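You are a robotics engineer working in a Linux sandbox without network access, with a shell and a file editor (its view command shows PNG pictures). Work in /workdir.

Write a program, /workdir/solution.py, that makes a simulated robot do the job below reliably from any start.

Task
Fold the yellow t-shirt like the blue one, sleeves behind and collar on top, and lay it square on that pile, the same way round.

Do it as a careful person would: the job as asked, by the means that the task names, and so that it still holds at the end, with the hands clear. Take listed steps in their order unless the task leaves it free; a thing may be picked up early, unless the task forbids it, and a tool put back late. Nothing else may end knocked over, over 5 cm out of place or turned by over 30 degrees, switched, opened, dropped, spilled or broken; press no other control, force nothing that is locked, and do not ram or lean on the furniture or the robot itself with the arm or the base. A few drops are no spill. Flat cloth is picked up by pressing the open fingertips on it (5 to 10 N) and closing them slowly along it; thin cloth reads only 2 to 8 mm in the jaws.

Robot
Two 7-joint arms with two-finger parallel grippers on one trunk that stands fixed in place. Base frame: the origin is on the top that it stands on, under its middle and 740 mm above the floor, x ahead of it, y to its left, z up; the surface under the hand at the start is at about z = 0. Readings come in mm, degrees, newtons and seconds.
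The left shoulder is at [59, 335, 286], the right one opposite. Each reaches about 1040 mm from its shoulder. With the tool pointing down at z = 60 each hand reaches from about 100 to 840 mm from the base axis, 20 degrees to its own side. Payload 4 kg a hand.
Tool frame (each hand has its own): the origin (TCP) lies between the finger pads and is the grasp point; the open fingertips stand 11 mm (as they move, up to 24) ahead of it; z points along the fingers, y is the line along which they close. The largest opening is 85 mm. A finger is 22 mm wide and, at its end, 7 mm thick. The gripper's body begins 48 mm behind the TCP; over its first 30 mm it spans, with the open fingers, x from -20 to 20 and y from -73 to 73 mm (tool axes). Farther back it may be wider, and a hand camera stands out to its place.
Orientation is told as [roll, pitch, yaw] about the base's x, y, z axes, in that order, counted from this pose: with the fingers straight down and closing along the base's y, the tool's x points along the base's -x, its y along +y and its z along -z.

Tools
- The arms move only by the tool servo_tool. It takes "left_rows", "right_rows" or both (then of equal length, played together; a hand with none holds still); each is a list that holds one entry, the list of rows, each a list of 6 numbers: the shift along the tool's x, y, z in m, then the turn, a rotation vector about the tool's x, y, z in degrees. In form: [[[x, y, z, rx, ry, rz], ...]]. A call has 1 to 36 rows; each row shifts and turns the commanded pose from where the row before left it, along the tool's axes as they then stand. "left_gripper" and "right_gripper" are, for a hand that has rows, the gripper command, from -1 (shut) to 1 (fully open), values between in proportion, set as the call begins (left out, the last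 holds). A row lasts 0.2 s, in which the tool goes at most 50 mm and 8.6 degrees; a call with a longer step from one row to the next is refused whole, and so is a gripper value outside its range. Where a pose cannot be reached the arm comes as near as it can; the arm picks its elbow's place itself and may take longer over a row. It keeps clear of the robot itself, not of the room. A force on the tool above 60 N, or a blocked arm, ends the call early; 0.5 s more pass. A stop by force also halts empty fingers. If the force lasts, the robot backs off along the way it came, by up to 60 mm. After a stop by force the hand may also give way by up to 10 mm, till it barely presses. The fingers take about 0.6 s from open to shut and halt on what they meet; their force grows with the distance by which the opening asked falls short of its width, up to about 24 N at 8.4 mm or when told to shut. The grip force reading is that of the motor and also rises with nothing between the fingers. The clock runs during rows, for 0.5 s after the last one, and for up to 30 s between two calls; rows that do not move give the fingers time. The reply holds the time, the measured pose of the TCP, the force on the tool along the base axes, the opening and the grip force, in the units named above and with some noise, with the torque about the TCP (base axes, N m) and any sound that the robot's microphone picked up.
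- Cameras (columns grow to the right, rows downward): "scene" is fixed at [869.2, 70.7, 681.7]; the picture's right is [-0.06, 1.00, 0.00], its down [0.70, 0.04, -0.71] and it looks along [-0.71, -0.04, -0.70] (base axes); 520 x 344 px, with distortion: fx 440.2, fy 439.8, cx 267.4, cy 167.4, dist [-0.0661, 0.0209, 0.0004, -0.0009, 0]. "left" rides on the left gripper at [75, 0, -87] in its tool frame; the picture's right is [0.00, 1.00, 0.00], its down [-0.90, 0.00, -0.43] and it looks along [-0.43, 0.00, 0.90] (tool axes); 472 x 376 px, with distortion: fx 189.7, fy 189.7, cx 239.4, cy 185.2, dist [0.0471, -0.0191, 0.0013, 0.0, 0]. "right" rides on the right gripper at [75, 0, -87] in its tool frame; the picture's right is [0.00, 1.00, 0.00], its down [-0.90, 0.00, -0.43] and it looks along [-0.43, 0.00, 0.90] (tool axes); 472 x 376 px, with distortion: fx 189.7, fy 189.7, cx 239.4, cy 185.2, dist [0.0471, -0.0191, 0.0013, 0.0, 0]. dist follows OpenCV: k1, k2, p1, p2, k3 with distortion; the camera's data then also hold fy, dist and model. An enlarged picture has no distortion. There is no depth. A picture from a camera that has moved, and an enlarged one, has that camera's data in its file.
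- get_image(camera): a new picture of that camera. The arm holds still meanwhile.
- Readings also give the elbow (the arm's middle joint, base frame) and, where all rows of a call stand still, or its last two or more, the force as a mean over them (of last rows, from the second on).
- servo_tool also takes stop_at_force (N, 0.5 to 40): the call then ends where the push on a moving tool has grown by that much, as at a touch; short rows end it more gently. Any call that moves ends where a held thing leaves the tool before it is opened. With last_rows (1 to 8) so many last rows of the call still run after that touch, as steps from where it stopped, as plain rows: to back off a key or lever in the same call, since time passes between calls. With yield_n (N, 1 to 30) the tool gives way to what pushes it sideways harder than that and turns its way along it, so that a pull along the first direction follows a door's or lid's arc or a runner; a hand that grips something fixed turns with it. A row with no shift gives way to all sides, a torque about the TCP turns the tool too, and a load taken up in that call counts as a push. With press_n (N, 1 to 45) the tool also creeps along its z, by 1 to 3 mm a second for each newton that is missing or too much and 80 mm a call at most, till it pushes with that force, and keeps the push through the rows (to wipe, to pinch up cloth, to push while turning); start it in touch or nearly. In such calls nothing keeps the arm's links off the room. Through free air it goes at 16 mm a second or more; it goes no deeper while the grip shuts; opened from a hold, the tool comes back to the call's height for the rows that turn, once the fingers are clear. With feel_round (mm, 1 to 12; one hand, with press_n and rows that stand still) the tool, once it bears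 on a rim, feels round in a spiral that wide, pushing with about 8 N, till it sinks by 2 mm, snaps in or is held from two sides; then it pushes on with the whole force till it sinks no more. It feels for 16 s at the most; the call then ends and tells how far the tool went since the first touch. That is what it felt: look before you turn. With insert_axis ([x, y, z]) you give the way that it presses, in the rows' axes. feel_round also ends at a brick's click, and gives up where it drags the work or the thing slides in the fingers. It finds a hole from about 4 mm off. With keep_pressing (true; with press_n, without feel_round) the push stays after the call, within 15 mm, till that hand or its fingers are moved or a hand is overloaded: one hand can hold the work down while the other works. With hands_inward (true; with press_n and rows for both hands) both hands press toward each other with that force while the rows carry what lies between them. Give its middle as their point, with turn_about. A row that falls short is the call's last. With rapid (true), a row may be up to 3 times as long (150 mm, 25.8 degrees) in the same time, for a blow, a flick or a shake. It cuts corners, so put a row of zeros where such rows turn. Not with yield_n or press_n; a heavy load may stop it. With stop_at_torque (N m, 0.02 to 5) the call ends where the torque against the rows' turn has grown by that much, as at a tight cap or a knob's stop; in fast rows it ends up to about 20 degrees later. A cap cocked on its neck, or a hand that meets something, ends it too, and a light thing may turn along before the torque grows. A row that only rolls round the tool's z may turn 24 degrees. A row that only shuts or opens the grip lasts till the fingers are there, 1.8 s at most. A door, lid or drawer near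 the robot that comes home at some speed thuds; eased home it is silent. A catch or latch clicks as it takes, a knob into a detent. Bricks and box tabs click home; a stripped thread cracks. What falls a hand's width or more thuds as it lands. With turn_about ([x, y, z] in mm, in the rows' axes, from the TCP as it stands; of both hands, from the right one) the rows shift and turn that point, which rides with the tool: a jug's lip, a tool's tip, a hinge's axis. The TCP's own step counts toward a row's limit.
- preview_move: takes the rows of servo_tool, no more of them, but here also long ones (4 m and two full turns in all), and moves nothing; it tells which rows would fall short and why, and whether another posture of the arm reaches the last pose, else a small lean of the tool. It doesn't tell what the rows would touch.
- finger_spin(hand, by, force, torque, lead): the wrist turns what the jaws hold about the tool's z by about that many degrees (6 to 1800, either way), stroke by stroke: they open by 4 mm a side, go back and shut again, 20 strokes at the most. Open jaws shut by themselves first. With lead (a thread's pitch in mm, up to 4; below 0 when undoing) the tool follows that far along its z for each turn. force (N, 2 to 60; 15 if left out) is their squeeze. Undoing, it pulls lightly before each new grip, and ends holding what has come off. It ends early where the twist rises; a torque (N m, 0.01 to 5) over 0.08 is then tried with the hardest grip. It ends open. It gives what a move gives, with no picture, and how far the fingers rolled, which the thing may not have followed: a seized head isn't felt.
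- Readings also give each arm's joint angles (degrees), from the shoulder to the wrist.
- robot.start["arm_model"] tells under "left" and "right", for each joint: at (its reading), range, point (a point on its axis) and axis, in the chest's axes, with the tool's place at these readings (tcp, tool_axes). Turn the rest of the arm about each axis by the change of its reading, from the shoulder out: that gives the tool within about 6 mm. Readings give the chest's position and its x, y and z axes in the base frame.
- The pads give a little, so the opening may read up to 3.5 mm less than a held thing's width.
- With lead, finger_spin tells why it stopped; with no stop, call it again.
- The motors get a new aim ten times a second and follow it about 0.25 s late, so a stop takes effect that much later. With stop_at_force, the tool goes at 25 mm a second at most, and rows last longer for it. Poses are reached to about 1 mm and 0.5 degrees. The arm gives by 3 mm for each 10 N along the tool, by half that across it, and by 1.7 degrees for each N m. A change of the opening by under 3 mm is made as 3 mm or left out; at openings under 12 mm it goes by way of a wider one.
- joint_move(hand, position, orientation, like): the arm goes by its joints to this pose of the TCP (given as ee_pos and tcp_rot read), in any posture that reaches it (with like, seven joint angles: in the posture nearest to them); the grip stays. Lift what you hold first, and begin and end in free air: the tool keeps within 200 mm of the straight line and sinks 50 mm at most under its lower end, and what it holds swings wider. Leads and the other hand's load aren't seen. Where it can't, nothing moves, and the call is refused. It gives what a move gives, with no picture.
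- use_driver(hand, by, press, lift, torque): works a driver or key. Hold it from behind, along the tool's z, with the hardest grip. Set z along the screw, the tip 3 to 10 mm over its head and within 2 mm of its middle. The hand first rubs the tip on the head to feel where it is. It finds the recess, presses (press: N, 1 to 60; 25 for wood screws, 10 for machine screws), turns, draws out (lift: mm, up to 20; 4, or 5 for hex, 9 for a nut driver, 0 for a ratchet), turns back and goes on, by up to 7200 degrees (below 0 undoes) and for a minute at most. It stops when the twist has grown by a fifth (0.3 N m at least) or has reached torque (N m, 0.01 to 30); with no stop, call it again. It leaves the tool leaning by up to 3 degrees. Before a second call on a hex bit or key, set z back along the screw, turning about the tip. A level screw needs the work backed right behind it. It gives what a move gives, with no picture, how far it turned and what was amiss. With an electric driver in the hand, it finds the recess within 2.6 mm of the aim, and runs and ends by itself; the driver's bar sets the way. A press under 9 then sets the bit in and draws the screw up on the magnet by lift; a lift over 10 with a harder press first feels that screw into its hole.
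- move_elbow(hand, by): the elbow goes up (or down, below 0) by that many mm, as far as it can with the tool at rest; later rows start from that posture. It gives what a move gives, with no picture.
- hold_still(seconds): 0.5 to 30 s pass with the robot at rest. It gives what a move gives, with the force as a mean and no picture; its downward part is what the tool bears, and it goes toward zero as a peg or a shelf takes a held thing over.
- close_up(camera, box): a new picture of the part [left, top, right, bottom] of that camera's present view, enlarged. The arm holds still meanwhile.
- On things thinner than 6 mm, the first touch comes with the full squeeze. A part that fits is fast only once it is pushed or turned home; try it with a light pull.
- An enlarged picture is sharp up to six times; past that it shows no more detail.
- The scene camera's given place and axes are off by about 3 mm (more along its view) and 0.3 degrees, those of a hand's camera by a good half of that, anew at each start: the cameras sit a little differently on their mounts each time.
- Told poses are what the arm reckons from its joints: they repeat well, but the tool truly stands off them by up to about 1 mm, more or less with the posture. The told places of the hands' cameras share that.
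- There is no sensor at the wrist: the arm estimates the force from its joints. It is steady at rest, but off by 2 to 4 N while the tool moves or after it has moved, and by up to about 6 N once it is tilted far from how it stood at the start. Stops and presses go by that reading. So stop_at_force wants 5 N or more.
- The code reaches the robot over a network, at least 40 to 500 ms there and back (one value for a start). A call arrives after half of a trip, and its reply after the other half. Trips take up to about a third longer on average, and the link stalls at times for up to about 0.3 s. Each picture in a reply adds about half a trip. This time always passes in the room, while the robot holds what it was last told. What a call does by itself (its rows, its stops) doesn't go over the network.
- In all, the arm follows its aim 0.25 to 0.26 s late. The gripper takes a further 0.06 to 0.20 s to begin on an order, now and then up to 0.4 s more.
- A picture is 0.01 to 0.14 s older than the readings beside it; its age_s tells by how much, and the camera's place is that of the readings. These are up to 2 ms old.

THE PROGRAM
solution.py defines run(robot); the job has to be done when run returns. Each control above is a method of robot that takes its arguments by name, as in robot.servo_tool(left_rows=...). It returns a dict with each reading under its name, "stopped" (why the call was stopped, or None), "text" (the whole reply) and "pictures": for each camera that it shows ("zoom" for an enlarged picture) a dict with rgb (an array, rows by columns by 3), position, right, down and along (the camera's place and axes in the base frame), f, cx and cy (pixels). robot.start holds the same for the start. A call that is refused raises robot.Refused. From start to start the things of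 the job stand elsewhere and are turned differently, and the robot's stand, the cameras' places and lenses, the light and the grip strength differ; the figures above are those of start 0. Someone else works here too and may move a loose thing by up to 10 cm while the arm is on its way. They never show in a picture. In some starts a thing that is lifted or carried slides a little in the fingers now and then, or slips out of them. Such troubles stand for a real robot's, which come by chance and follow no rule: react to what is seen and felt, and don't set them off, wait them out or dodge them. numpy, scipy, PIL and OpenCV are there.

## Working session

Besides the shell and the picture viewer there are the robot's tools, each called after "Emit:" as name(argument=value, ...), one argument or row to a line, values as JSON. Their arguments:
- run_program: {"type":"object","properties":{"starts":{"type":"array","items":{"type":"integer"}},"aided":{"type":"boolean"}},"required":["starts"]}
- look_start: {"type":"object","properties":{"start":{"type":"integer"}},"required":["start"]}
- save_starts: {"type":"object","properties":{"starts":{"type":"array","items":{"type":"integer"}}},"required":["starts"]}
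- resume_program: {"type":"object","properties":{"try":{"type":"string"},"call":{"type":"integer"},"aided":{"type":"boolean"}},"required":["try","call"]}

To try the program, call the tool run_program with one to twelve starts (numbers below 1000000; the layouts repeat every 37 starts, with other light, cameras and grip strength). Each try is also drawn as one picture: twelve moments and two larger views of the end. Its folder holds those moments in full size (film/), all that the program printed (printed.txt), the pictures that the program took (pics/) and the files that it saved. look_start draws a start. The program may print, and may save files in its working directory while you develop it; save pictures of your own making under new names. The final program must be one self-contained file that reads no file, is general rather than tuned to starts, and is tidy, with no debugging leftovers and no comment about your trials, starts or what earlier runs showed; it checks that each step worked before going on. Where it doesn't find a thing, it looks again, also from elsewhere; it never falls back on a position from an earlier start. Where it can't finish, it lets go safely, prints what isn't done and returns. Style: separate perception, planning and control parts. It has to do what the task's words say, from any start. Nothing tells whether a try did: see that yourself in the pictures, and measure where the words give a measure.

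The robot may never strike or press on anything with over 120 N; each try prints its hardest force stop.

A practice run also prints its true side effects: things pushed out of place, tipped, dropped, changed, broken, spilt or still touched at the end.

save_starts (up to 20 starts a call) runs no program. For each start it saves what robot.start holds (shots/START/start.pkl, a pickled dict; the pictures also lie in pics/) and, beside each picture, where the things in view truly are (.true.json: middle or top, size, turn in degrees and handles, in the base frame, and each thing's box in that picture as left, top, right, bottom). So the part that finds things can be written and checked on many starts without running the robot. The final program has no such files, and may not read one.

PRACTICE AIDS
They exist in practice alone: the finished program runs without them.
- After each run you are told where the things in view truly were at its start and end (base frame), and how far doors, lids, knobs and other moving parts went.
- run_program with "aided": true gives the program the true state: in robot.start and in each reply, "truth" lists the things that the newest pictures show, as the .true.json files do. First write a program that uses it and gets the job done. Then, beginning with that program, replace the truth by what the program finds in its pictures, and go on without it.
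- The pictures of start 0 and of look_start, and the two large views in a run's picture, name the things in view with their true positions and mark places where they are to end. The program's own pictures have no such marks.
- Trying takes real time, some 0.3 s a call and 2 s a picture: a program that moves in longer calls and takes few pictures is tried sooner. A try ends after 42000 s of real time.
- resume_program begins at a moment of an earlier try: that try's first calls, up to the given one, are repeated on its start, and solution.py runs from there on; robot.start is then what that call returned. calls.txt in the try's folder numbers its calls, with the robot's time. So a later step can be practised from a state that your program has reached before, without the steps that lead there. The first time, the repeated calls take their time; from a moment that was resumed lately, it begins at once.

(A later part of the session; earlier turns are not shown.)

```bash
cd /workdir && cat src/35_choose.py src/40_arms.py
```

```text
# ================================================================ planning: where to work

@dataclass
class Choice:
    """A move with its plan, the frame in which it leaves the shirt, and a cost that counts later moves too."""
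    cost: float = np.inf
    move: Move = None
    plan: Plan = None
    frame: Frame = None

    @property
    def feasible(self):
        return self.move is not None and self.plan.cost <= FEASIBLE


def alike(frame, other):
    return distance(frame.origin, other.origin) / 60 + abs(nearest_turn(frame.angle - other.angle, 0)) / 18 < 1


class Workplace:
    """The table and the pile on it: where the shirt has room, and how to get it there."""

    def __init__(self, table, pile):
        self.table, self.shunned = table, []
        self.grid, self.coarse = Grid((350, 0), 850, 4.0), Grid((350, 0), 850, 16.0)
        self.to_edge = self.depth(self.grid.fill(table))
        spots = np.concatenate([self.coarse.points, np.zeros(self.coarse.points.shape[:2] + (4,))], -1)
        self.effort = [np.minimum(strain(hand, spots) / 25, 6) ** 1.5 for hand in HANDS]
        self.arrange(pile)

    def arrange(self, pile):
        """Plan the work round the pile."""
        things = self.grid.fill(pile.world(PILE_CORNERS * 1.03))
        for foot, radius in FEET:
            things |= length(self.grid.points - foot)[..., 0] < radius
        self.pile, self.to_things = pile, self.depth(~things)
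        self.folding_frames = self.find_folding_frames()

    def shun(self, frame):
        """Make a frame in which something went wrong, and those like it, a worse choice."""
        self.shunned.append(frame)
        self.folding_frames = by_cost((cost + 6 * alike(frame, other), other) for cost, other in self.folding_frames)

    def depth(self, mask):
        inside, outside = (cv2.distanceTransform(m.astype(np.uint8), cv2.DIST_L2, 5) for m in (mask, ~mask))
        return (inside - outside) * self.grid.cell

    def cloth_cost(self, points):
        """For cloth that only has to lie there; the last but one axis counts the points."""
        return (crowding(self.grid.read(self.to_edge, points).min(-1) + 20, 45)
                + crowding(self.grid.read(self.to_things, points).min(-1) + 5, 30))

    def pinch_cost(self, points):
        """For cloth that has to be pinched there."""
        return (crowding(self.grid.read(self.to_edge, points).min(-1) - 15, 35)
                + crowding(self.grid.read(self.to_things, points).min(-1) - 22, 30)
                + crowding(length(points)[..., 0].min(-1) - TRUNK_FOOT - 16, 18))

    def finger_cost(self, move):
        """How near the fingers come to the pile where they pinch and let go on the table; endless if they would touch it."""
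        ends = np.vstack([move.tracks[:, 0], move.tracks[:, -1]])
        if move.sweep is not None:
            ends = np.vstack([ends, move.tracks[:, -1] + np.r_[move.sweep, 0, 0, 0, 0]])
        ends = ends[ends[:, 2] < PILE_HEIGHT - 8]
        closing = left_of(direction(ends[:, 3])) * (move.opening / 2 + 8)
        fingers = np.vstack([ends[:, :2] + closing * side for side in (-1, 0, 1)])
        gap = length(np.maximum(abs(self.pile.local(fingers)) - PILE_SIZE / 2, 0)).min() - 18
        return crowding(gap, 14) if gap > 0 else np.inf

    def cheapest(self, options, limit=np.inf):
        """The best of some (cost, move, frame), with the arms' effort added."""
        best = Choice()
        for cost, move, frame in by_cost((cost + self.finger_cost(move), move, frame) for cost, move, frame in options):
            if cost + 1 >= min(best.cost, limit):
                break
            plan = move.plan()
            if cost + plan.rating < best.cost:
                best = Choice(cost + plan.rating, move, plan, frame)
        return best

    def reach_cost(self, one, other):
        """A quick guess of how hard two hands reach these places."""
        left, right = self.effort
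        read = self.coarse.read
        return np.minimum(read(left, one) + read(right, other), read(left, other) + read(right, one))

    def frames(self, lying, pinched, pairs, count, angle_cost):
        """Some (cost, frame) in which a pattern has room; the best, and not too much alike."""
        x, y, angle = (a.ravel() for a in np.meshgrid(np.arange(150, 700, 12.0), np.arange(-420, 421, 12.0),
                                                      np.arange(0, 360, 5.0)))
        centres = np.stack([x, y], -1)
        roomy = np.minimum(self.grid.read(self.to_edge, centres), self.grid.read(self.to_things, centres)) > 90
        centres, angle = centres[roomy], angle[roomy]
        v = direction(angle)
        origins = centres - v * lying[:, 1].mean()

        def place(uv):
            return origins[:, None] + left_of(v)[:, None] * uv[:, :1] + v[:, None] * uv[:, 1:]

        room = self.cloth_cost(place(lying)) + self.pinch_cost(place(pinched))
        cost = (room + angle_cost(angle) + length(centres - (400, 0))[:, 0] / 400
                + sum(self.reach_cost(*np.moveaxis(place(pair), 1, 0)) for pair in pairs) / len(pairs))
        found = []
        while len(found) < count and cost.size and cost.min() < 60:
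            i = cost.argmin()
            found.append((room[i], Frame(origins[i], angle[i])))
            cost[length(centres - centres[i])[:, 0] / 50 + abs((angle - angle[i] + 180) % 360 - 180) / 18 < 1] = np.inf
        return found

    def find_folding_frames(self):
        """Some (cost, frame) in which the shirt can be laid, folded and taken to the pile, the best first."""
        pinched = mirrored([(222, 110), (148, 427), (148, 465), (70, 440)])
        pairs = [pinched[:2], pinched[4:6], mirrored([(67, 437)]), mirrored([(68, 210)]), mirrored([(67, 40)])]
        rated = []
        for cost, frame in self.frames(dense(PATTERN, 35), pinched, pairs, 40, lambda angle: np.maximum(
                abs((angle - self.pile.angle) % 360 - 180) - 110, 0) / 10):
            limit = min([known for known, _ in rated], default=np.inf) + 12
            for move in (half_fold(frame), side_fold(frame, 1), side_fold(frame, -1)):
                if cost < limit:
                    cost += move.plan().rating
            if cost < limit:
                lay = tracks_of(drape(frame.moved(0, -OVERRUN), frame.angle, HEM_HALF, BODY_LENGTH, BODY_LENGTH))
                cost += plan_tracks(lay, np.arange(4) == 3).rating
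            if cost < limit:
                rated.append((cost + min(self.choose_carry(frame, self.pile).cost, 70), frame))
        return by_cost(rated)

    def spreading_frames(self):
        """Some (cost, frame) for a short lay by the sleeves; either hand reaches a hem best if it points at the robot."""
        body = dense(np.array([(-170, -30), (170, -30), (170, SHORT_RUN), (-170, SHORT_RUN)]), 35)
        hands = mirrored([(SLEEVE_HALF, SHORT_RUN)])
        pinched = np.vstack([mirrored([(155, -25), (155, 25)]), hands * (0.95, 1.1)])
        pairs = [mirrored([(SLEEVE_HALF, 0)]), hands, mirrored([(155, 0)])]
        frames = self.frames(body, pinched, pairs, 30, lambda angle: 2 * direction(angle)[:, 0] ** 2)
        return by_cost((cost + 6 * sum(alike(frame, other) for other in self.shunned), frame) for cost, frame in frames)

    def choose_spread(self, tips, period, limit=np.inf):
        """The spread after which a flat lay is easy, if any is under the limit.

        With a period of 360 the face that has the first tip on its left is laid down; with 180, either face.
        """
        best, angle = Choice(limit), bearing(tips[0] - tips[1]) - 90
        for cost, frame in self.spreading_frames() if self.pinch_cost(tips) < 5 else ():
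            if best.cost < cost + 3:
                break
            choice = self.cheapest(((cost, spread_out(tips, frame, end_angle), frame)
                                    for end_angle in turns_to(frame.angle, angle, period)), best.cost)
            if choice.feasible and choice.cost < best.cost:
                hem = frame.world(mirrored([(HEM_HALF + 4, 10)]))
                choice.cost += min(self.choose_flat_lay(hem, frame.v, False, best.cost - choice.cost).cost, 30)
                best = choice if choice.cost < best.cost else best
        return best

    def choose_pull(self, point, height, inward):
        return self.cheapest((cost / 4, pull_out(point, height, inward, frame), frame) for cost, frame in self.folding_frames[:6])

    def choose_flat_lay(self, corners, inward, face_up, limit=np.inf):
        """The lay that leaves the shirt face down, ready to be folded."""
        rolls = ((0, -170), (1.5, -100), (4, 0)) if face_up else ((0, 380), (2, 310), (7, 0))
        least = self.folding_frames[0][0]
        return self.cheapest(((cost - least + extra, hem_lay(corners, inward, frame, end_angle, roll), frame)
                              for cost, frame in self.folding_frames[:6] for extra, roll in rolls
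                              for end_angle in turns_to(frame.angle + (0 if face_up else 180), bearing(inward))), limit)

    def choose_by_hem(self, shirt, corners, inward, lays, spreads):
        """For a shirt whose hem shows: a flat lay, or first a spread by the sleeves, after so many of each in a row.

        The spread turns the shirt face down more smoothly, moves it to a better place, and lets a caught pleat fall out.
        """
        face_up = shirt.print_area > 150
        may_lay = lays < 2 and self.pinch_cost(corners + inward * 4) < 9
        lay = self.choose_flat_lay(corners, inward, face_up) if may_lay else Choice()
        limit = lay.cost + (-25 if spreads > 1 else 15 if face_up else -8)
        turn = self.choose_spread(sleeve_tips(shirt.outline, inward, face_up), 360, limit) if spreads < 4 else Choice()
        return turn if turn.feasible else lay

    def choose_side_fold(self, outline, frame, side):
        """The fold of one side; near the pile or the table's edge, the hands pinch further in from the tips."""
        sleeve, corner = side_points(outline, frame, side)
        sleeves = [sleeve - (shift, 0) for shift in (0, 15, 30, 45) if not shift or sleeve[0] - shift > 175]
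        corners = [corner - shift for shift in ((0, 0), (12, 4), (0, 25))]
        return self.cheapest(
            (distance(one, sleeve) / 15 + distance(other, corner) / 8
             + crowding(self.grid.read(self.to_edge, frame.world(np.array([one, other]) * (side, 1))).min() - 10, 20),
             side_fold(frame, side, one, other), frame) for one in sleeves for other in corners)

    def choose_half_fold(self, frame, *hem):
        return self.cheapest([(0, half_fold(frame, *hem), frame)])

    def choose_carry(self, frame, pile, fold=FOLDED_LENGTH, half=68.0, bite=19.0, thickness=0.0):
        manners = ((0, 0, 45), (1, 35, 45), (2, 0, 20), (4, 30, 25), (6, -20, 0))
        return self.cheapest((cost, carry(frame, fold, half, bite, thickness, pile, *manner), pile)
                             for cost, *manner in manners)

    def single_pinches(self, outline):
        """Some (point, height) at which one hand may pinch the cloth, on the table or on the pile."""
        tips = [inset_point(outline, tip, 17) for tip in find_tips(outline)[0]]
        grid = Grid(middle(outline), 300, 10.0)
        inner, deep = (grid.points[spread(grid.fill(outline), -cells)] for cells in (1, 4))
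        on_pile = sorted(deep[(abs(self.pile.local(deep)) < PILE_SIZE / 2 - 25).all(-1)][::7],
                         key=lambda point: self.pile.local(point)[1])
        free = sorted((point for point in (*tips, *inner[::25]) if self.pinch_cost(point[None]) < 5),
                      key=lambda point: -distance(point, middle(outline)))
        return [(point, PILE_HEIGHT - 3) for point in on_pile[:6]] + [(point, 0) for point in free[:6]]


# ================================================================ control: the arms

TOOL_AT_REST = np.diag([-1.0, 1.0, -1.0])
RELEASE_OPENING = 28.0


def tool_frame(pose):
    """The TCP's place and the tool's rotation matrix."""
    axes = np.stack(tool_axes(pose), -1)
    return pose[:3] - axes[:, 2] * FINGER, axes


class Arms:
    """Moves the hands by poses and keeps the last readings."""

    def __init__(self, robot):
        self.robot, self.reply = robot, robot.start
        self.aim = {hand: self.pose(hand) for hand in HANDS}

    def call(self, tool, **arguments):
        self.reply = getattr(self.robot, tool)(**arguments)
        return self.reply["stopped"]

    def joints(self, hand):
        return np.array(self.reply[hand + "_joint angles"]) * JOINT_SIGN[hand]

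    def width(self, hand):
        return self.reply[hand + "_width"]

    def grip_force(self, hand):
        return self.reply[hand + "_grasp_force"]

    def force(self, hand):
        return np.array(self.reply[hand + "_ft_force"])

    def pose(self, hand, heading=0.0):
        """The measured pose, its heading counted within half a turn of the given one."""
        axes = Rotation.from_euler("xyz", self.reply[hand + "_tcp_rot"], degrees=True).as_matrix() @ TOOL_AT_REST
        lean = unit(axes[:2, 2]) * np.degrees(np.arccos(np.clip(-axes[2, 2], -1, 1)))
        upright = Rotation.from_rotvec([-lean[1], lean[0], 0], degrees=True).apply(axes[:, 0])
        tip = np.array(self.reply[hand + "_ee_pos"]) + axes[:, 2] * FINGER
        return np.array([*tip, nearest_turn(bearing(upright), heading), *lean])

    def glide(self, poses, stride=45.0, opening=None, **options):
        """Lead the hands together through their poses, by at most stride per row. Tells what stopped them."""
        hands = list(poses)
        corners = np.array([[self.aim[hand], *poses[hand]] for hand in hands])
        legs = np.diff(corners, axis=1)
        turn = 7.0 if options else 13.0
        counts = np.maximum(length(legs[..., :3]) / stride, length(legs[..., 3:]) / turn).max(0)[:, 0]
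        course = np.concatenate([corners[:, :1]] + [
            dodge(corners[:, i, None] + legs[:, i, None] * (np.arange(1, n + 1) / n)[:, None])
            for i, n in enumerate(np.maximum(np.ceil(counts), 1).astype(int))], 1)
        for first in range(0, course.shape[1] - 1, 36):
            arguments = dict(options) or {"rapid": True}
            for hand, part in zip(hands, course[:, first:first + 37]):
                frames = [tool_frame(pose) for pose in part]
                arguments[hand + "_rows"] = [[
                    [*(axes.T @ (next_place - place) / 1000).tolist(),
                     *Rotation.from_matrix(axes.T @ next_axes).as_rotvec(degrees=True).tolist()]
                    for (place, axes), (next_place, next_axes) in zip(frames, frames[1:])]]
                if opening is not None:
                    arguments[hand + "_gripper"] = opening / 42.5 - 1
            stopped = self.call("servo_tool", **arguments)
            for hand, part in zip(hands, course[:, first:first + 37]):
                measured = self.pose(hand, part[-1, 3])
                astray = distance(measured[:3], part[-1, :3]) > 12
                stopped = stopped or ("fell short" if astray and not options else None)
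                self.aim[hand] = measured if stopped or "press_n" in options else part[-1]
            if stopped:
                return stopped
        return None

    def swing(self, hand, pose, joints):
        """Move one arm by its joints. Tells whether it arrived."""
        place, axes = tool_frame(pose)
        if abs(joints - self.joints(hand)).max() > 8 or distance(self.aim[hand][:3], pose[:3]) > 3:
            orientation = Rotation.from_matrix(axes @ TOOL_AT_REST).as_euler("xyz", degrees=True)
            try:
                self.call("joint_move", hand=hand, position=place.tolist(), orientation=orientation.tolist(),
                          like=(joints * JOINT_SIGN[hand]).tolist())
            except self.robot.Refused:
                return False
            self.aim[hand] = self.pose(hand)
        self.aim[hand][3] = nearest_turn(self.aim[hand][3], pose[3])
        return distance(self.aim[hand][:3], pose[:3]) < 10

    def travel(self, poses, joints=()):
        """Bring the hands to their poses one after the other; a hand without one is parked. Tells whether they arrived."""
        poses = {**PARK, **poses}
        goal = {hand: joints[hand] if hand in joints else joints_for(hand, poses[hand]) for hand in HANDS}
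        share = np.linspace(0, 1, 12)[1:, None]
        swept = {hand: balls(hand, self.joints(hand) * (1 - share) + goal[hand] * share) for hand in HANDS}

        def risk(order):
            one, other = order
            return max(pair_cost(swept[one], balls(other, self.joints(other))).max(),
                       pair_cost(swept[other], balls(one, goal[one])).max())

        order = min((HANDS, HANDS[::-1]), key=risk)
        if risk(order) < 3 and all(self.swing(hand, poses[hand], goal[hand]) for hand in order):
            return True
        for hands in (order, order[::-1]):
            for hand in (*hands, hands[0]):
                self.swing(hand, PARK[hand], joints_for(hand, PARK[hand]))
            if all(self.swing(hand, poses[hand], goal[hand]) for hand in hands):
                return True
        return False

    def lift_off(self, hands):
        """Open the hands where they are and lift them, each as far as it can."""
        self.glide({hand: [self.aim[hand] + (0, 0, rise, 0, 0, 0) for rise in (1, 3, 6, 20)] for hand in hands},
                   opening=RELEASE_OPENING)
        for hand in hands:
            above = self.aim[hand] * (1, 1, 0, 1, 1, 1) + (0, 0, max(self.aim[hand][2], 180), 0, 0, 0)
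            if self.glide({hand: [above]}, 70):
                self.glide({hand: [above + np.r_[50 * unit((350, 0) - above[:2]), 0, 0, 0, 0]]}, 70)

    def withdraw(self):
        """Let go of anything that is held, and park the hands."""
        try:
            low = [hand for hand in HANDS if self.width(hand) < 15 or self.aim[hand][2] < 120]
            if low:
                self.lift_off(low)
            parked = self.travel({})
        except self.robot.Refused:
            parked = False
        if not parked:
            print("The arms could not be parked.")

    def picture(self, camera):
        picture = self.robot.get_image(camera=camera)["pictures"][camera]
        return picture if camera == "scene" else dict(picture, free_rows=0.545 * len(picture["rgb"]))

    def close_up(self, hand, points):
        """An enlarged picture, by the hand's camera, of the part that holds these points."""
        whole = self.picture(hand)
        size = np.array(whole["rgb"].shape[1::-1])
        pixels = np.clip(np.stack(project(whole, points), -1), 0, size)
        extent = size * np.clip((np.ptp(pixels, axis=0) / size).max(), 0.2, 1)
        corner = np.clip((pixels.min(0) + pixels.max(0) - extent) / 2, 0, size - extent)
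        box = [int(v) for v in (*corner, *(corner + extent))]
        part = self.robot.close_up(camera=hand, box=box)["pictures"]["zoom"]
        rows = len(part["rgb"])
        return dict(part, free_rows=min(rows, (whole["free_rows"] - corner[1]) / extent[1] * rows))

    def look_down(self, centre, radius, height=0.0, choice=0):
        """An enlarged picture of a disc from above; choice 1 takes it with the second best hand."""
        for away in (max(2.15 * radius, 430), 400):
            for hand, pose in viewpoints(np.array([*centre, height]), away)[::-1 if choice else 1]:
                if self.travel({hand: pose}):
                    return self.close_up(hand, at_height(centre + radius * direction(np.arange(0, 360, 20)), height))
        return self.picture("scene")
```

```bash
cd /workdir && cat src/50_job.py; cat dev/tail.py; cat dev/mk.sh
```

```text
# ================================================================ control: handling the cloth

class Hands:
    """Carries out planned moves with the cloth, and checks by sight and touch that they take."""

    def __init__(self, arms, workplace):
        self.arms, self.workplace = arms, workplace
        self.baulked = False  # the last move was given up because the cloth or the pile seemed to have been moved
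        self.blocked = False  # it was given up because an arm could not follow it

    def take(self, move, plan, outline, height):
        """Go to the cloth and pinch it. Tells whether every hand holds it."""
        arms, work = self.arms, self.workplace
        self.blocked = not arms.travel({hand: poses[0] for hand, poses in plan.poses.items()}, plan.joints)
        self.baulked = not self.blocked and not self.baulked and not all(
            lies_as_before(arms.picture(hand), poses[PINCH, :2], outline, height, work.table, work.pile)
            for hand, poses in plan.poses.items())
        if self.blocked or self.baulked:
            return False
        for deeper in (0, 1.5):
            poses = {hand: poses[PINCH] - np.r_[0, 0, deeper, 0, 0, 0] for hand, poses in plan.poses.items()}
            self.blocked = bool(arms.glide(plan.part(1, PINCH), 70, move.opening)) or not self.pinch(poses, move.opening)
            if self.blocked:
                break
            if self.holding(plan.poses, move.thickness):
                return True
            thin = self.holding(plan.poses)
            arms.glide({hand: [arms.aim[hand] + (0, 0, rise, 0, 0, 0) for rise in (2, 4, 6)] for hand in plan.poses},
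                       opening=move.opening)
            if thin:
                break
        arms.glide(plan.part(0, 1), 70)
        return False

    def pinch(self, poses, opening):
        """Press the open fingertips on the cloth and close them, easing up as they lengthen. Tells whether they got down."""
        arms = self.arms
        if len(poses) == 1:
            # A single hand may meet the pile or thick cloth, so it feels its way down.
            if arms.glide({hand: [pose] for hand, pose in poses.items()}, 15, stop_at_force=12):
                poses = {hand: arms.aim[hand] for hand in poses}
        elif arms.glide({hand: [pose] for hand, pose in poses.items()}, 15):
            return False
        rises = np.array([-0.5, -1, -0.5, 0, 0.5]) + (opening - 34) / 6 * np.array([0.5, 1, 1, 1, 1])
        thick = {hand: 0.3 * max(arms.force(hand)[2] - 10, 0) for hand in poses}
        arms.glide({hand: [pose + (0, 0, rise + thick[hand], 0, 0, 0) for rise in rises] for hand, pose in poses.items()},
                   opening=0, rapid=False)
        return True

    def holding(self, hands, thickness=THINNEST):
        return all(thickness < self.arms.width(hand) < 20 for hand in hands)

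    def lead(self, move, plan, first, last):
        """Carry the cloth along a part of the plan. Tells whether it is still held; if not, it has been put down."""
        arms = self.arms
        stopped = arms.glide(plan.part(first, last), move.stride)
        if not stopped and self.holding(plan.poses):
            return True
        print("A move was broken off:", stopped or "the cloth left the fingers")
        self.blocked = self.holding(plan.poses)
        reached = PINCH + np.argmin(sum(length(poses[PINCH:last, :3] - arms.aim[hand][:3])
                                        for hand, poses in plan.poses.items()))
        if move.opens_out and not self.holding(plan.poses):
            arms.glide({hand: poses[min(reached + 1, len(poses) + RELEASE - 1):RELEASE]
                        for hand, poses in plan.poses.items()}, move.stride)
        else:
            arms.glide({hand: [*poses[reached:PINCH:-1], poses[PINCH] + (0, 0, 15, 0, 0, 0)]
                        for hand, poses in plan.poses.items()}, move.stride)
        arms.lift_off(plan.poses)
        return False

    def let_go(self, plan):
        if self.arms.glide(plan.part(RELEASE), 75, RELEASE_OPENING):
            self.arms.lift_off(plan.poses)

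    def stretch(self, choice):
        """Lift the cloth and move the hands apart till it is taut, less far if their hold is weak.

        The rest of the plan is fitted to that width. Tells whether the cloth is still held.
        """
        arms, move, plan = self.arms, choice.move, choice.plan
        if not self.lead(move, plan, PINCH + 1, STRETCH):
            return False
        narrow, wide = (distance(*(poses[step, :2] for poses in plan.poses.values())) for step in (STRETCH - 1, STRETCH))
        weak = min(arms.grip_force(hand) for hand in plan.poses) < 15
        share = max((wide - 55 * weak - narrow) / (wide - narrow), 0.1)
        taut = arms.glide({hand: [poses[STRETCH - 1] * (1 - share) + poses[STRETCH] * share]
                           for hand, poses in plan.poses.items()}, stop_at_force=5)
        if taut or weak:
            half = distance(*(arms.aim[hand][:2] for hand in plan.poses)) / 2 - (6 if taut else 0)
            lay = short_lay(choice.frame, move.tracks[0, -1, 3] - 90, half)
            narrower = Move(tracks_of(lay[:1] + lay)).plan({hand: (arms.aim[hand], arms.joints(hand)) for hand in plan.poses})
            plan.poses = {hand: np.vstack([poses[:STRETCH], narrower.poses[hand][1:]]) for hand, poses in plan.poses.items()}
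        return True

    def perform(self, choice, outline, height=3.0):
        """Tells whether the move was made to its end."""
        move, plan = choice.move, choice.plan
        if not self.take(move, plan, outline, height) or move.stretches and not self.stretch(choice):
            return False
        if not self.lead(move, plan, STRETCH if move.stretches else PINCH + 1, RELEASE):
            return False
        self.let_go(plan)
        return True


# ================================================================ control: the job

# Poses of the left hand, mirrored for the right one, from which the table is surveyed: from ahead, then the sides.
SURVEYS = np.array([(310, 170, 540, 0, 20, 0), (270, 230, 500, 0, 26, 0), (150, 500, 520, 90, 0, 20)], float)


class Stuck(Exception):
    """The job cannot be finished."""


class Setback(Exception):
    """The shirt does not lie as the next step needs it."""


class Job:
    def __init__(self, arms):
        self.arms = arms
        self.hands = self.table = self.workplace = None
        self.place = None  # where the shirt is thought to be
        self.leeway = 1.0  # grows with each new beginning

    # ---- looking

    def survey(self, pose):
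        self.arms.travel({"left": pose, "right": pose * (1, -1, 1, -1, 1, -1)})
        return [self.arms.picture(camera) for camera in (*HANDS, "scene")]

    def search(self, colour, known=None, pictures=None):
        """Places where cloth of this colour may be, looking from further viewpoints as long as more are asked for."""
        if known is not None:
            yield known
        for pose in SURVEYS:
            yield from find_patches(pictures or self.survey(pose), colour, self.table if colour == "yellow" else None)[:3]
            pictures = None

    def look_at_pile(self, place, choice=0, radius=210):
        return see_pile(self.arms.look_down(place, radius, PILE_HEIGHT, choice), place, radius)

    def find_pile(self, known=None, pictures=None):
        for choice in (0, 1):
            for place in self.search("blue", known, pictures):
                pile = self.look_at_pile(place, choice)
                if pile and distance(pile.origin, place) > 45:
                    pile = self.look_at_pile(pile.origin, choice) or pile
                if pile:
                    return pile
        raise Stuck("the pile of folded shirts is not to be seen")

    def check_pile(self):
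        """Look at the pile again; if it has been moved, plan the work anew."""
        known = self.workplace.pile
        pile = self.look_at_pile(known.origin) or self.look_at_pile(known.origin, 1, 290) or known
        if abs(known.local(pile.world(PILE_CORNERS)) - PILE_CORNERS).max() > 20:
            pile = self.look_at_pile(pile.origin) or pile
            self.workplace.arrange(pile)
        return pile

    def look_round(self):
        pictures = self.survey(SURVEYS[0])
        pile = self.find_pile(pictures=pictures)
        self.table = find_table(pictures[:2], pile.world(PILE_CORNERS))
        if self.table is None:
            self.table = find_table(self.survey(SURVEYS[1])[:2], pile.world(PILE_CORNERS))
        if self.table is None:
            raise Stuck("the table's edges are not to be seen")
        self.workplace = Workplace(self.table, pile)
        self.hands = Hands(self.arms, self.workplace)
        self.place = next(self.search("yellow", pictures=pictures), None)

    def look_at_shirt(self, radius, height=3.0):
        if self.hands.baulked:
            self.check_pile()
        for place in self.search("yellow", self.place):
            shirt = None
            for choice in (0, 0, 1):
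                picture = self.arms.look_down(place, radius, height, choice)
                shirt = see_shirt(picture, place, radius, height, self.table if height < PILE_HEIGHT else None) or shirt
                if shirt is None or shirt.whole:
                    break
                place, size = cv2.minEnclosingCircle(shirt.outline.astype(np.float32))
                place, radius = np.array(place), min(size + 70, 340)
            if shirt:
                self.place = middle(shirt.outline)
                return shirt
        raise Stuck("the yellow shirt is not to be seen")

    def fits(self, shirt, frame, sides):
        """The shirt's frame, if it lies face down as it should with these sides folded."""
        frame, flaw = fit_pattern(shirt.outline, sides, frame)
        return frame if flaw < self.leeway and shirt.print_area < 150 else None

    # ---- laying the shirt flat

    def put_down(self, choice, shirt, height=6.0):
        """Make a move that lifts the shirt and lays it in a frame. Tells where the hands let go, or None if it failed."""
        if self.hands.perform(choice, shirt.outline, height):
            self.place = choice.frame.world((0, (SHORT_RUN if choice.move.stretches else BODY_LENGTH) * 0.47))
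            return [self.arms.aim[hand][:2] for hand in choice.plan.poses]
        if self.hands.blocked:
            self.workplace.shun(choice.frame)
        return [] if self.hands.baulked else None

    def spread_by_tips(self, shirt, held):
        """Lift the shirt by two tips and put it down more open."""
        pairs = [pair for pair in tip_pairs(shirt.outline, held) if self.workplace.pinch_cost(pair) < 5]
        for tips in pairs[:4]:
            choice = self.workplace.choose_spread(tips, 180, 70)
            if choice.feasible:
                return self.put_down(choice, shirt, 10)
        return None

    def pull_open(self, shirt, turn):
        """Lift the shirt by one point, so that its folds fall out, and put it down."""
        pinches = self.workplace.single_pinches(shirt.outline)
        for point, height in pinches[turn % 3:] + pinches[:turn % 3]:
            choice = self.workplace.choose_pull(point, height, unit(middle(shirt.outline) - point))
            if choice.feasible:
                held = self.put_down(choice, shirt, height + 10)
                return held if held or height else []
        raise Stuck("the shirt lies where no hand can pinch it")

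    def can_fold(self, shirt, frame):
        work = self.workplace
        folds = [work.choose_side_fold(shirt.outline, frame, side) for side in (-1, 1)] + [work.choose_half_fold(frame)]
        return all(choice.feasible and choice.plan.cost < FEASIBLE - 1 for choice in folds)

    def lay_flat(self, tangled):
        """Bring the shirt to lie flat and face down where it can be folded. Tells its frame and how it looks."""
        expected, held = None, None if tangled else []
        lays = spreads = shakes = 0
        for turn in range(30):
            shirt = self.look_at_shirt(325 if turn else 220)
            if expected:
                frame = self.fits(shirt, expected, ())
                if frame is None:
                    self.leeway += 0.05
                elif self.can_fold(shirt, frame):
                    return frame, shirt
                else:
                    self.workplace.shun(expected)
            hem, expected = find_hem(shirt.outline), None
            choice = self.workplace.choose_by_hem(shirt, *hem, lays, spreads) if hem else Choice()
            if choice.feasible:
                lays, spreads = (0, spreads + 1) if choice.move.stretches else (lays + 1, 0)
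                held = self.put_down(choice, shirt) or []
                # A lay that turns the shirt over leaves wrinkles, so another one follows it.
                expected = choice.frame if held and lays and shirt.print_area <= 150 else None
            else:
                lays, spreads, shakes = 0, 0, shakes + 1
                held = self.pull_open(shirt, turn) if held is None or shakes % 8 == 0 else self.spread_by_tips(shirt, held)
        raise Stuck("the shirt would not lie flat")

    # ---- folding

    def fold(self, frame, shirt, sides):
        """Make the next fold on the shirt whose sides are folded so far. Tells its frame."""
        for _ in range(3):
            shirt = shirt or self.look_at_shirt(315 if len(sides) < 2 else 275, 3 + 3 * len(sides))
            frame = self.fits(shirt, frame, sides)
            if frame is None:
                raise Setback("a fold came out crooked")
            if len(sides) < 2:
                choice = self.workplace.choose_side_fold(shirt.outline, frame, -1 if sides else 1)
            else:
                choice = self.workplace.choose_half_fold(frame, *hem_of_strip(shirt.outline, frame))
            if not choice.feasible:
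                break
            if self.hands.perform(choice, shirt.outline):
                return frame
            shirt = None
        self.workplace.shun(frame)
        raise Setback("a fold could not be made")

    def fold_up(self, tangled):
        frame, shirt = self.lay_flat(tangled)
        for sides in ((), (1,), (1, -1)):
            frame, shirt = self.fold(frame, shirt, sides), None
        self.place = frame.world((0, FOLDED_LENGTH / 2))
        return frame

    # ---- piling

    def look_at_folded(self, frame, face_up):
        """The folded shirt, a frame at its middle that is turned like the given one, and its size."""
        shirt = self.look_at_shirt(190, 15 + PILE_HEIGHT * face_up)
        found, size, flaw = see_folded(shirt.outline, frame)
        if flaw > (1 if face_up else self.leeway + 0.2):
            raise Setback("the folded shirt is not square")
        aside, along = found.local(shirt.print_place)
        if (shirt.print_area > 150) != face_up or face_up and (abs(aside) > 35 or along < 0):
            raise Setback("the folded shirt is not the right way round")
        return shirt, found, size

    def put_on_pile(self, frame):
        """Turn the folded shirt over on to the pile. Tells the pile's frame."""
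        for bite, thickness in ((19, 4.2), (25, 4.2), (22, 4.2), (25, THINNEST)):
            pile = self.check_pile()
            shirt, frame, size = self.look_at_folded(frame, False)
            collar = frame.moved(0, -size[1] / 2)
            choice = self.workplace.choose_carry(collar, pile, size[1], size[0] / 2 - 22, bite, thickness)
            if not choice.feasible:
                break
            if self.hands.perform(choice, shirt.outline, 15):
                self.place = pile.origin
                return pile
        self.workplace.shun(collar)
        raise Setback("the folded shirt could not be carried to the pile")

    def inspect(self, pile):
        shirt, frame, size = self.look_at_folded(pile, True)
        if len(shirt.blue) > 300 or abs(pile.local(frame.world(CORNERS * size)) - PILE_CORNERS).max() > 25:
            raise Setback("the folded shirt does not lie square on the pile")

    def do(self):
        self.look_round()
        for beginning in range(4):
            try:
                return self.inspect(self.put_on_pile(self.fold_up(beginning > 0)))
            except Setback as setback:
                print("Beginning again:", setback)
                self.leeway += 0.15
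                self.check_pile()
        raise Stuck("the shirt would not fold neatly")


def run(robot):
    arms = Arms(robot)
    try:
        Job(arms).do()
        print("The yellow shirt lies folded on the pile.")
    except (Stuck, robot.Refused) as trouble:
        print("Not done: the yellow shirt is not folded and square on the pile, because", trouble)
    arms.withdraw()


# ---------------- development only: logging and recording
import time as _t, pickle as _pk
_LOG=open('log.txt','w',buffering=1)
def log(*a): print(*a,file=_LOG)
_np=[0]
LIMIT=globals().get("LIMIT",480)
class SystemExit_(Exception): pass
def _thing(truth,n): return next((t for t in truth or [] if n in t['name']),None)
class _Spy:
    def __init__(s,r): s._r=r; s.n=0; s.start=r.start; s.Refused=r.Refused; s.truth=r.start.get('truth')
    def __getattr__(s,name):
        f=getattr(s._r,name)
        def g(**k):
            t=_t.time()
            try: o=f(**k)
            except s.Refused as e: log('  REFUSED',name,k.get('hand'),str(e)[:160]); raise
            s.n+=1
            if o.get('truth'): s.truth=o['truth']
            if name in('get_image','close_up'):
                y=_thing(o.get('truth'),'yellow'); b=_thing(o.get('truth'),'blue')
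                if name=='get_image': log('#',s.n,'pic',k['camera'],y and {q:y[q] for q in('top_z','lies_open','own_corners','neck')},b and (b['centre'],b['yaw']))
            elif 'left_ee_pos' in o:
                hs=[h for h in HANDS if h+'_rows' in k or k.get('hand')==h]
                log('#',s.n,name[:5],'%.0fs'%(_t.time()-t),'t',o['clock'],'STOP '+str(o['stopped'])[:60] if o['stopped'] else '',*[f"{h[0]}{np.round(o[h+'_ee_pos']).astype(int).tolist()} F{o[h+'_ft_force']} w{o[h+'_width']} g{o[h+'_grasp_force']:.0f}" for h in hs],*[str(v)[:200] for q,v in o.items() if 'reach' in q or 'short' in q])
                if o['clock']>LIMIT+s.start['clock']: raise SystemExit_('dev limit')
            return o
        return g
def keep(name,obj):
    _np[0]+=1; _pk.dump(obj,open('k%02d_%s.pkl'%(_np[0],name),'wb'))
_run=run
def run(robot):
    global SPY
    SPY=_Spy(robot); t=_t.time()
    try: _run(SPY)
    except SystemExit_ as e: print(e)
    finally: log('END real %.0f s'%(_t.time()-t))
def _wrap(owner,name,after):
    g=globals() if owner is None else None
    f=g[name] if g else getattr(owner,name)
    def w(*a,**k):
        t=_t.time(); r=f(*a,**k)
        try: after(r,_t.time()-t,*a,**k)
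        except Exception as e: log('  logerr',name,repr(e))
        return r
    g.__setitem__(name,w) if g else setattr(owner,name,w)
def _F(f): return f and '(%.0f,%.0f,%.1f)'%(*f.origin,f.angle)
def _C(c): return 'cost %.1f plan %.1f %s'%(c.cost,c.plan.cost if c.plan else -1,_F(c.frame))
if 'Job' in globals():
    def _ls(r,t,p,c,rad,h=3.,table=None):
        keep('look',dict(p=p,c=c,r=rad,h=h,table=table,truth=SPY.truth)); log('  SHIRT k%02d'%_np[0],r and (int(area(r.outline)),bool(r.whole),int(r.print_area),len(r.blue)))
    _wrap(None,'see_shirt',_ls)
    _wrap(None,'see_pile',lambda r,t,*a:log('  PILE',_F(r)))
    _wrap(None,'find_table',lambda r,t,*a:log('  TABLE',r is not None and r.round().astype(int).tolist()))
    _wrap(None,'find_hem',lambda r,t,*a:log('  HEM',r and r[0].round().tolist()))
    _wrap(None,'match',lambda r,t,*a:log('  MATCH',_F(r[0]),'%.1f %.1f'%(np.percentile(r[2],80),r[2].max()),r[1][r[2].argmax()].round()))
    _wrap(None,'fit_pattern',lambda r,t,*a:log('  flaw %.2f'%r[1]))
    _wrap(None,'side_points',lambda r,t,*a:log('  SIDE',np.round(r).tolist()))
    _wrap(None,'hem_of_strip',lambda r,t,*a:log('  STRIP',np.round(r)))
    _wrap(None,'see_folded',lambda r,t,*a:log('  FOLDED',_F(r[0]),np.round(r[1]),'flaw %.2f'%r[2],'rel',a[1].local(r[0].origin).round(1)))
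    _wrap(None,'lies_as_before',lambda r,t,*a:r or (keep('hover',a[:5]+((a[5].origin,a[5].angle),)),log('  MOVED? k%02d'%_np[0])))
    _wrap(Workplace,'find_folding_frames',lambda r,t,*a:log('  FRAMES %.0fs'%t,[('%.1f'%c,_F(f)) for c,f in r[:3]]))
    _wrap(Workplace,'choose_spread',lambda r,t,*a:r.move and log('== SPREAD',a[1].round().tolist(),_C(r),a[2],'%.0fs'%t))
    _wrap(Workplace,'choose_pull',lambda r,t,*a:log('== PULL',a[1].round().tolist(),_C(r)))
    _wrap(Workplace,'choose_by_hem',lambda r,t,*a:r.move and not r.move.stretches and log('== HEMLAY %.0fs'%t,'up',a[1].print_area>150,_C(r),'rest None roll',int(np.diff(r.move.tracks[:,[0,3],:2].mean(0),axis=0)[0]@a[3])))
    _take=Hands.take
    def _tk(s,m,p,*a): log('== take cost %.1f'%p.cost,{h:np.round(q[PINCH]).astype(int).tolist() for h,q in p.poses.items()}); m.stiffness and log('  CARRY',[[int(q[i,4:]@direction(m.tracks[0,-1,3]-90)) for i in(RELEASE-5,RELEASE-1)] for q in p.poses.values()]); return _take(s,m,p,*a)
    Hands.take=_tk
#!/bin/bash
# mk.sh [extra files...]: dev build
cd /workdir; cat src/*.py "$@" dev/tail.py > solution.py
```

```bash
cd /workdir && ls runs | grep 036 && grep -v "^# .* pic" runs/036_start2301/log.txt | tail -70 | cut -c1-260
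```

```text
036_start2297
036_start2300
036_start2301
036_start2302
036_start2303
036_start2304
036_start2311
036_start2312
036_start2313
036_start2314
036_start2317
036_start2319
# 101 joint 6s t 279.2  r[233, -261, 194] F[1.9, 0.2, -0.2] w48.5 g0
# 104 servo 13s t 285.9  l[330, -178, 85] F[0.1, 0.0, -1.5] w60.9 g0 r[230, -262, 57] F[1.8, -0.8, 0.7] w60.4 g0 row 2 (row 2: the arm would meet the other arm; short by 29.0 mm and 0.0 degrees)
# 105 servo 6s t 287.3  l[333, -174, 195] F[0.7, 0.0, -0.6] w60.9 g0 r[232, -261, 195] F[1.6, -0.4, 0.5] w60.9 g0
# 106 joint 5s t 292.8  l[466, 48, 399] F[0.4, -0.3, -0.9] w60.9 g0
# 107 joint 8s t 303.5  r[380, -519, 324] F[1.2, -0.1, 1.1] w60.4 g0
  PILE (521,9,324.8)
# 110 joint 3s t 307.5  l[380, 520, 324] F[0.8, 0.1, -0.8] w60.9 g0
# 111 joint 2s t 310.1  r[264, -294, 351] F[1.9, -0.2, -0.3] w60.4 g0
  SHIRT k08 (36146, True, 0, 0)
  FOLDED (333,-282,129.9) [175. 214.] flaw 0.41 rel [ 0. -0.]
== take cost 3.4 {'left': [324, -178, 3, 40, -9, -7], 'right': [223, -263, 4, -140, -13, -11]}
  CARRY [[0, -9], [0, -42]]
# 114 joint 6s t 317.4  l[333, -172, 194] F[0.8, 1.0, -1.7] w60.9 g0
# 115 joint 6s t 324.7  r[230, -257, 195] F[1.4, -0.6, 0.7] w60.4 g0
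# 118 servo 12s t 330.9  l[328, -174, 69] F[0.2, 0.4, -0.9] w54.7 g0 r[228, -259, 56] F[1.4, -0.5, 1.0] w54.4 g0 row 2 (row 2: the arm would meet the other arm; short by 13.0 mm and 0.0 degrees)
# 119 servo 4s t 332.2  l[332, -172, 196] F[-0.3, 0.5, 0.6] w54.7 g0 r[230, -257, 195] F[1.4, -0.7, -0.1] w54.4 g0
# 120 joint 4s t 337.6  l[466, 48, 399] F[-0.7, 1.1, -1.2] w54.7 g0
# 121 joint 9s t 348.4  r[380, -520, 324] F[1.3, -1.2, 0.3] w54.4 g0
  PILE (521,9,325.1)
# 124 joint 3s t 352.4  l[380, 520, 324] F[0.7, -0.4, -0.7] w54.7 g0
# 125 joint 2s t 355.1  r[265, -294, 351] F[1.3, -0.5, 1.6] w54.4 g0
  SHIRT k09 (36091, True, 0, 0)
  FOLDED (333,-282,129.9) [175. 214.] flaw 0.42 rel [-0.  -0.1]
== take cost 3.4 {'left': [327, -181, 3, 40, -9, -7], 'right': [225, -266, 4, -140, -13, -11]}
  CARRY [[0, -9], [0, -42]]
# 128 joint 6s t 362.5  l[334, -175, 194] F[0.0, 0.5, -0.7] w54.7 g0
# 129 joint 6s t 369.9  r[233, -259, 195] F[1.4, 0.0, 0.3] w54.4 g0
# 132 servo 7s t 375.9  l[331, -177, 70] F[0.0, 1.5, -1.2] w60.9 g0 r[230, -262, 56] F[0.8, -0.3, 0.4] w60.4 g0 row 2 (row 2: the arm would meet the other arm; short by 13.0 mm and 0.0 degrees)
# 133 servo 7s t 377.8  l[334, -175, 194] F[0.8, 1.2, -0.4] w60.9 g0 r[234, -259, 194] F[0.9, 0.0, 1.3] w60.4 g0
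# 134 joint 5s t 383.9  l[466, 48, 399] F[0.1, 0.7, -1.5] w60.9 g0
# 135 joint 8s t 394.7  r[381, -520, 324] F[0.9, -0.5, 0.7] w60.4 g0
  PILE (521,9,324.8)
# 138 joint 3s t 398.7  l[379, 520, 324] F[0.0, 0.9, -0.3] w60.9 g0
# 139 joint 3s t 402.1  r[265, -294, 382] F[2.4, -0.7, 0.8] w60.4 g0
  SHIRT k10 (38001, True, 0, 0)
  HEM None
== PULL [321.0, -401.0] cost 4.3 plan 1.2 (383,419,235.0)
== take cost 1.2 {'right': [320, -400, 0, -5, -2, 0]}
# 142 joint 2s t 405.1  r[321, -401, 194] F[1.8, -0.7, 1.6] w60.4 g0
# 144 servo 5s t 406.5  r[321, -400, 54] F[1.1, -1.0, 2.0] w33.7 g0
# 145 servo 40s t 408.6 STOP stopped in row 2 (right hand): the force on the tool changed r[322, -399, 30] F[1.3, -1.1, 6.0] w33.7 g1
# 146 servo 38s t 410.6  r[322, -399, 31] F[2.9, 0.6, 6.8] w2.0 g21
# 147 servo 119s t 418.3  r[124, 48, 30] F[0.9, -0.1, 2.4] w1.5 g21
# 148 servo 34s t 420.2  r[124, 49, 199] F[2.3, -1.8, 0.6] w27.5 g0
# 149 joint 5s t 426.0  r[191, 40, 569] F[1.1, -0.7, 0.7] w27.5 g0
  SHIRT k11 (54698, True, 0, 0)
  HEM None
== SPREAD [[319.0, 441.0], [153.0, 49.0]] cost 4.8 plan 0.5 (85,48,0.0) 180 5s
== take cost 0.5 {'left': [319, 441, 0, -113, 0, 0], 'right': [153, 49, 0, 67, 0, 0]}
# 152 joint 8s t 435.3  l[316, 434, 193] F[-0.1, 0.7, -0.8] w60.9 g0
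# 153 joint 3s t 438.3  r[153, 49, 194] F[1.0, 0.0, 1.6] w27.5 g0
# 156 servo 1s t 439.7  l[319, 441, 54] F[0.7, -0.4, -0.7] w33.7 g0 r[152, 48, 55] F[1.4, -0.9, 1.2] w33.7 g0
# 157 servo 19s t 440.9  l[318, 441, 27] F[-0.8, 2.5, 8.9] w34.3 g1 r[152, 48, 26] F[0.6, -1.2, 5.9] w34.0 g0
# 158 servo 218s t 447.3  l[319, 441, 28] F[0.6, 3.1, 9.7] w5.3 g15 r[152, 50, 27] F[0.7, 1.0, 7.6] w8.0 g5
# 159 servo 99s t 451.3  l[83, 202, 405] F[0.9, 0.0, 0.1] w4.8 g14 r[78, -139, 406] F[2.3, -0.4, 0.6] w4.1 g21
# 160 servo 21s t 452.2  l[86, 202, 397] F[0.4, -0.3, -0.5] w4.8 g13 r[78, -143, 399] F[1.4, -0.3, 1.1] w4.1 g21
# 161 servo 79s t 455.2  l[364, 223, 34] F[-0.9, 1.0, 3.4] w4.8 g13 r[364, -128, 33] F[1.3, -1.6, 2.8] w4.1 g21
# 162 servo 46s t 457.4  l[365, 224, 202] F[-0.7, -0.4, -1.1] w27.5 g0 r[365, -128, 204] F[1.3, -0.5, 0.6] w28.1 g0
# 163 joint 2s t 459.9  l[380, 520, 324] F[1.4, 1.1, -1.3] w27.5 g0
# 164 joint 3s t 463.7  r[121, -186, 557] F[1.2, 0.2, 0.1] w28.1 g0
  SHIRT k12 (50844, True, 0, 196)
  HEM None
== SPREAD [[176.0, 139.0], [374.0, -123.0]] cost 3.9 plan 0.8 (166,-264,50.0) 180 3s
== take cost 0.8 {'left': [172, 144, 3, -53, -11, 14], 'right': [374, -123, 0, -53, 0, 0]}
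# 167 joint 6s t 471.4  l[180, 132, 193] F[-0.1, -0.4, -0.8] w27.5 g0
# 168 joint 4s t 476.5  r[375, -123, 194] F[1.6, 0.2, 0.6] w28.1 g0
# 171 servo 1s t 478.3  l[177, 138, 56] F[-0.5, 0.5, 0.6] w33.7 g0 r[374, -122, 54] F[1.5, -0.9, 1.0] w34.0 g0
# 172 servo 14s t 479.5  l[177, 138, 27] F[0.4, 0.6, 2.5] w34.0 g0 r[374, -122, 26] F[1.0, -1.8, 6.0] w34.3 g1
# 173 servo 167s t 486.6  l[177, 138, 28] F[0.6, 0.8, 3.6] w3.6 g20 r[374, -122, 26] F[0.9, -2.4, 6.6] w7.1 g6
END real 2422 s
```

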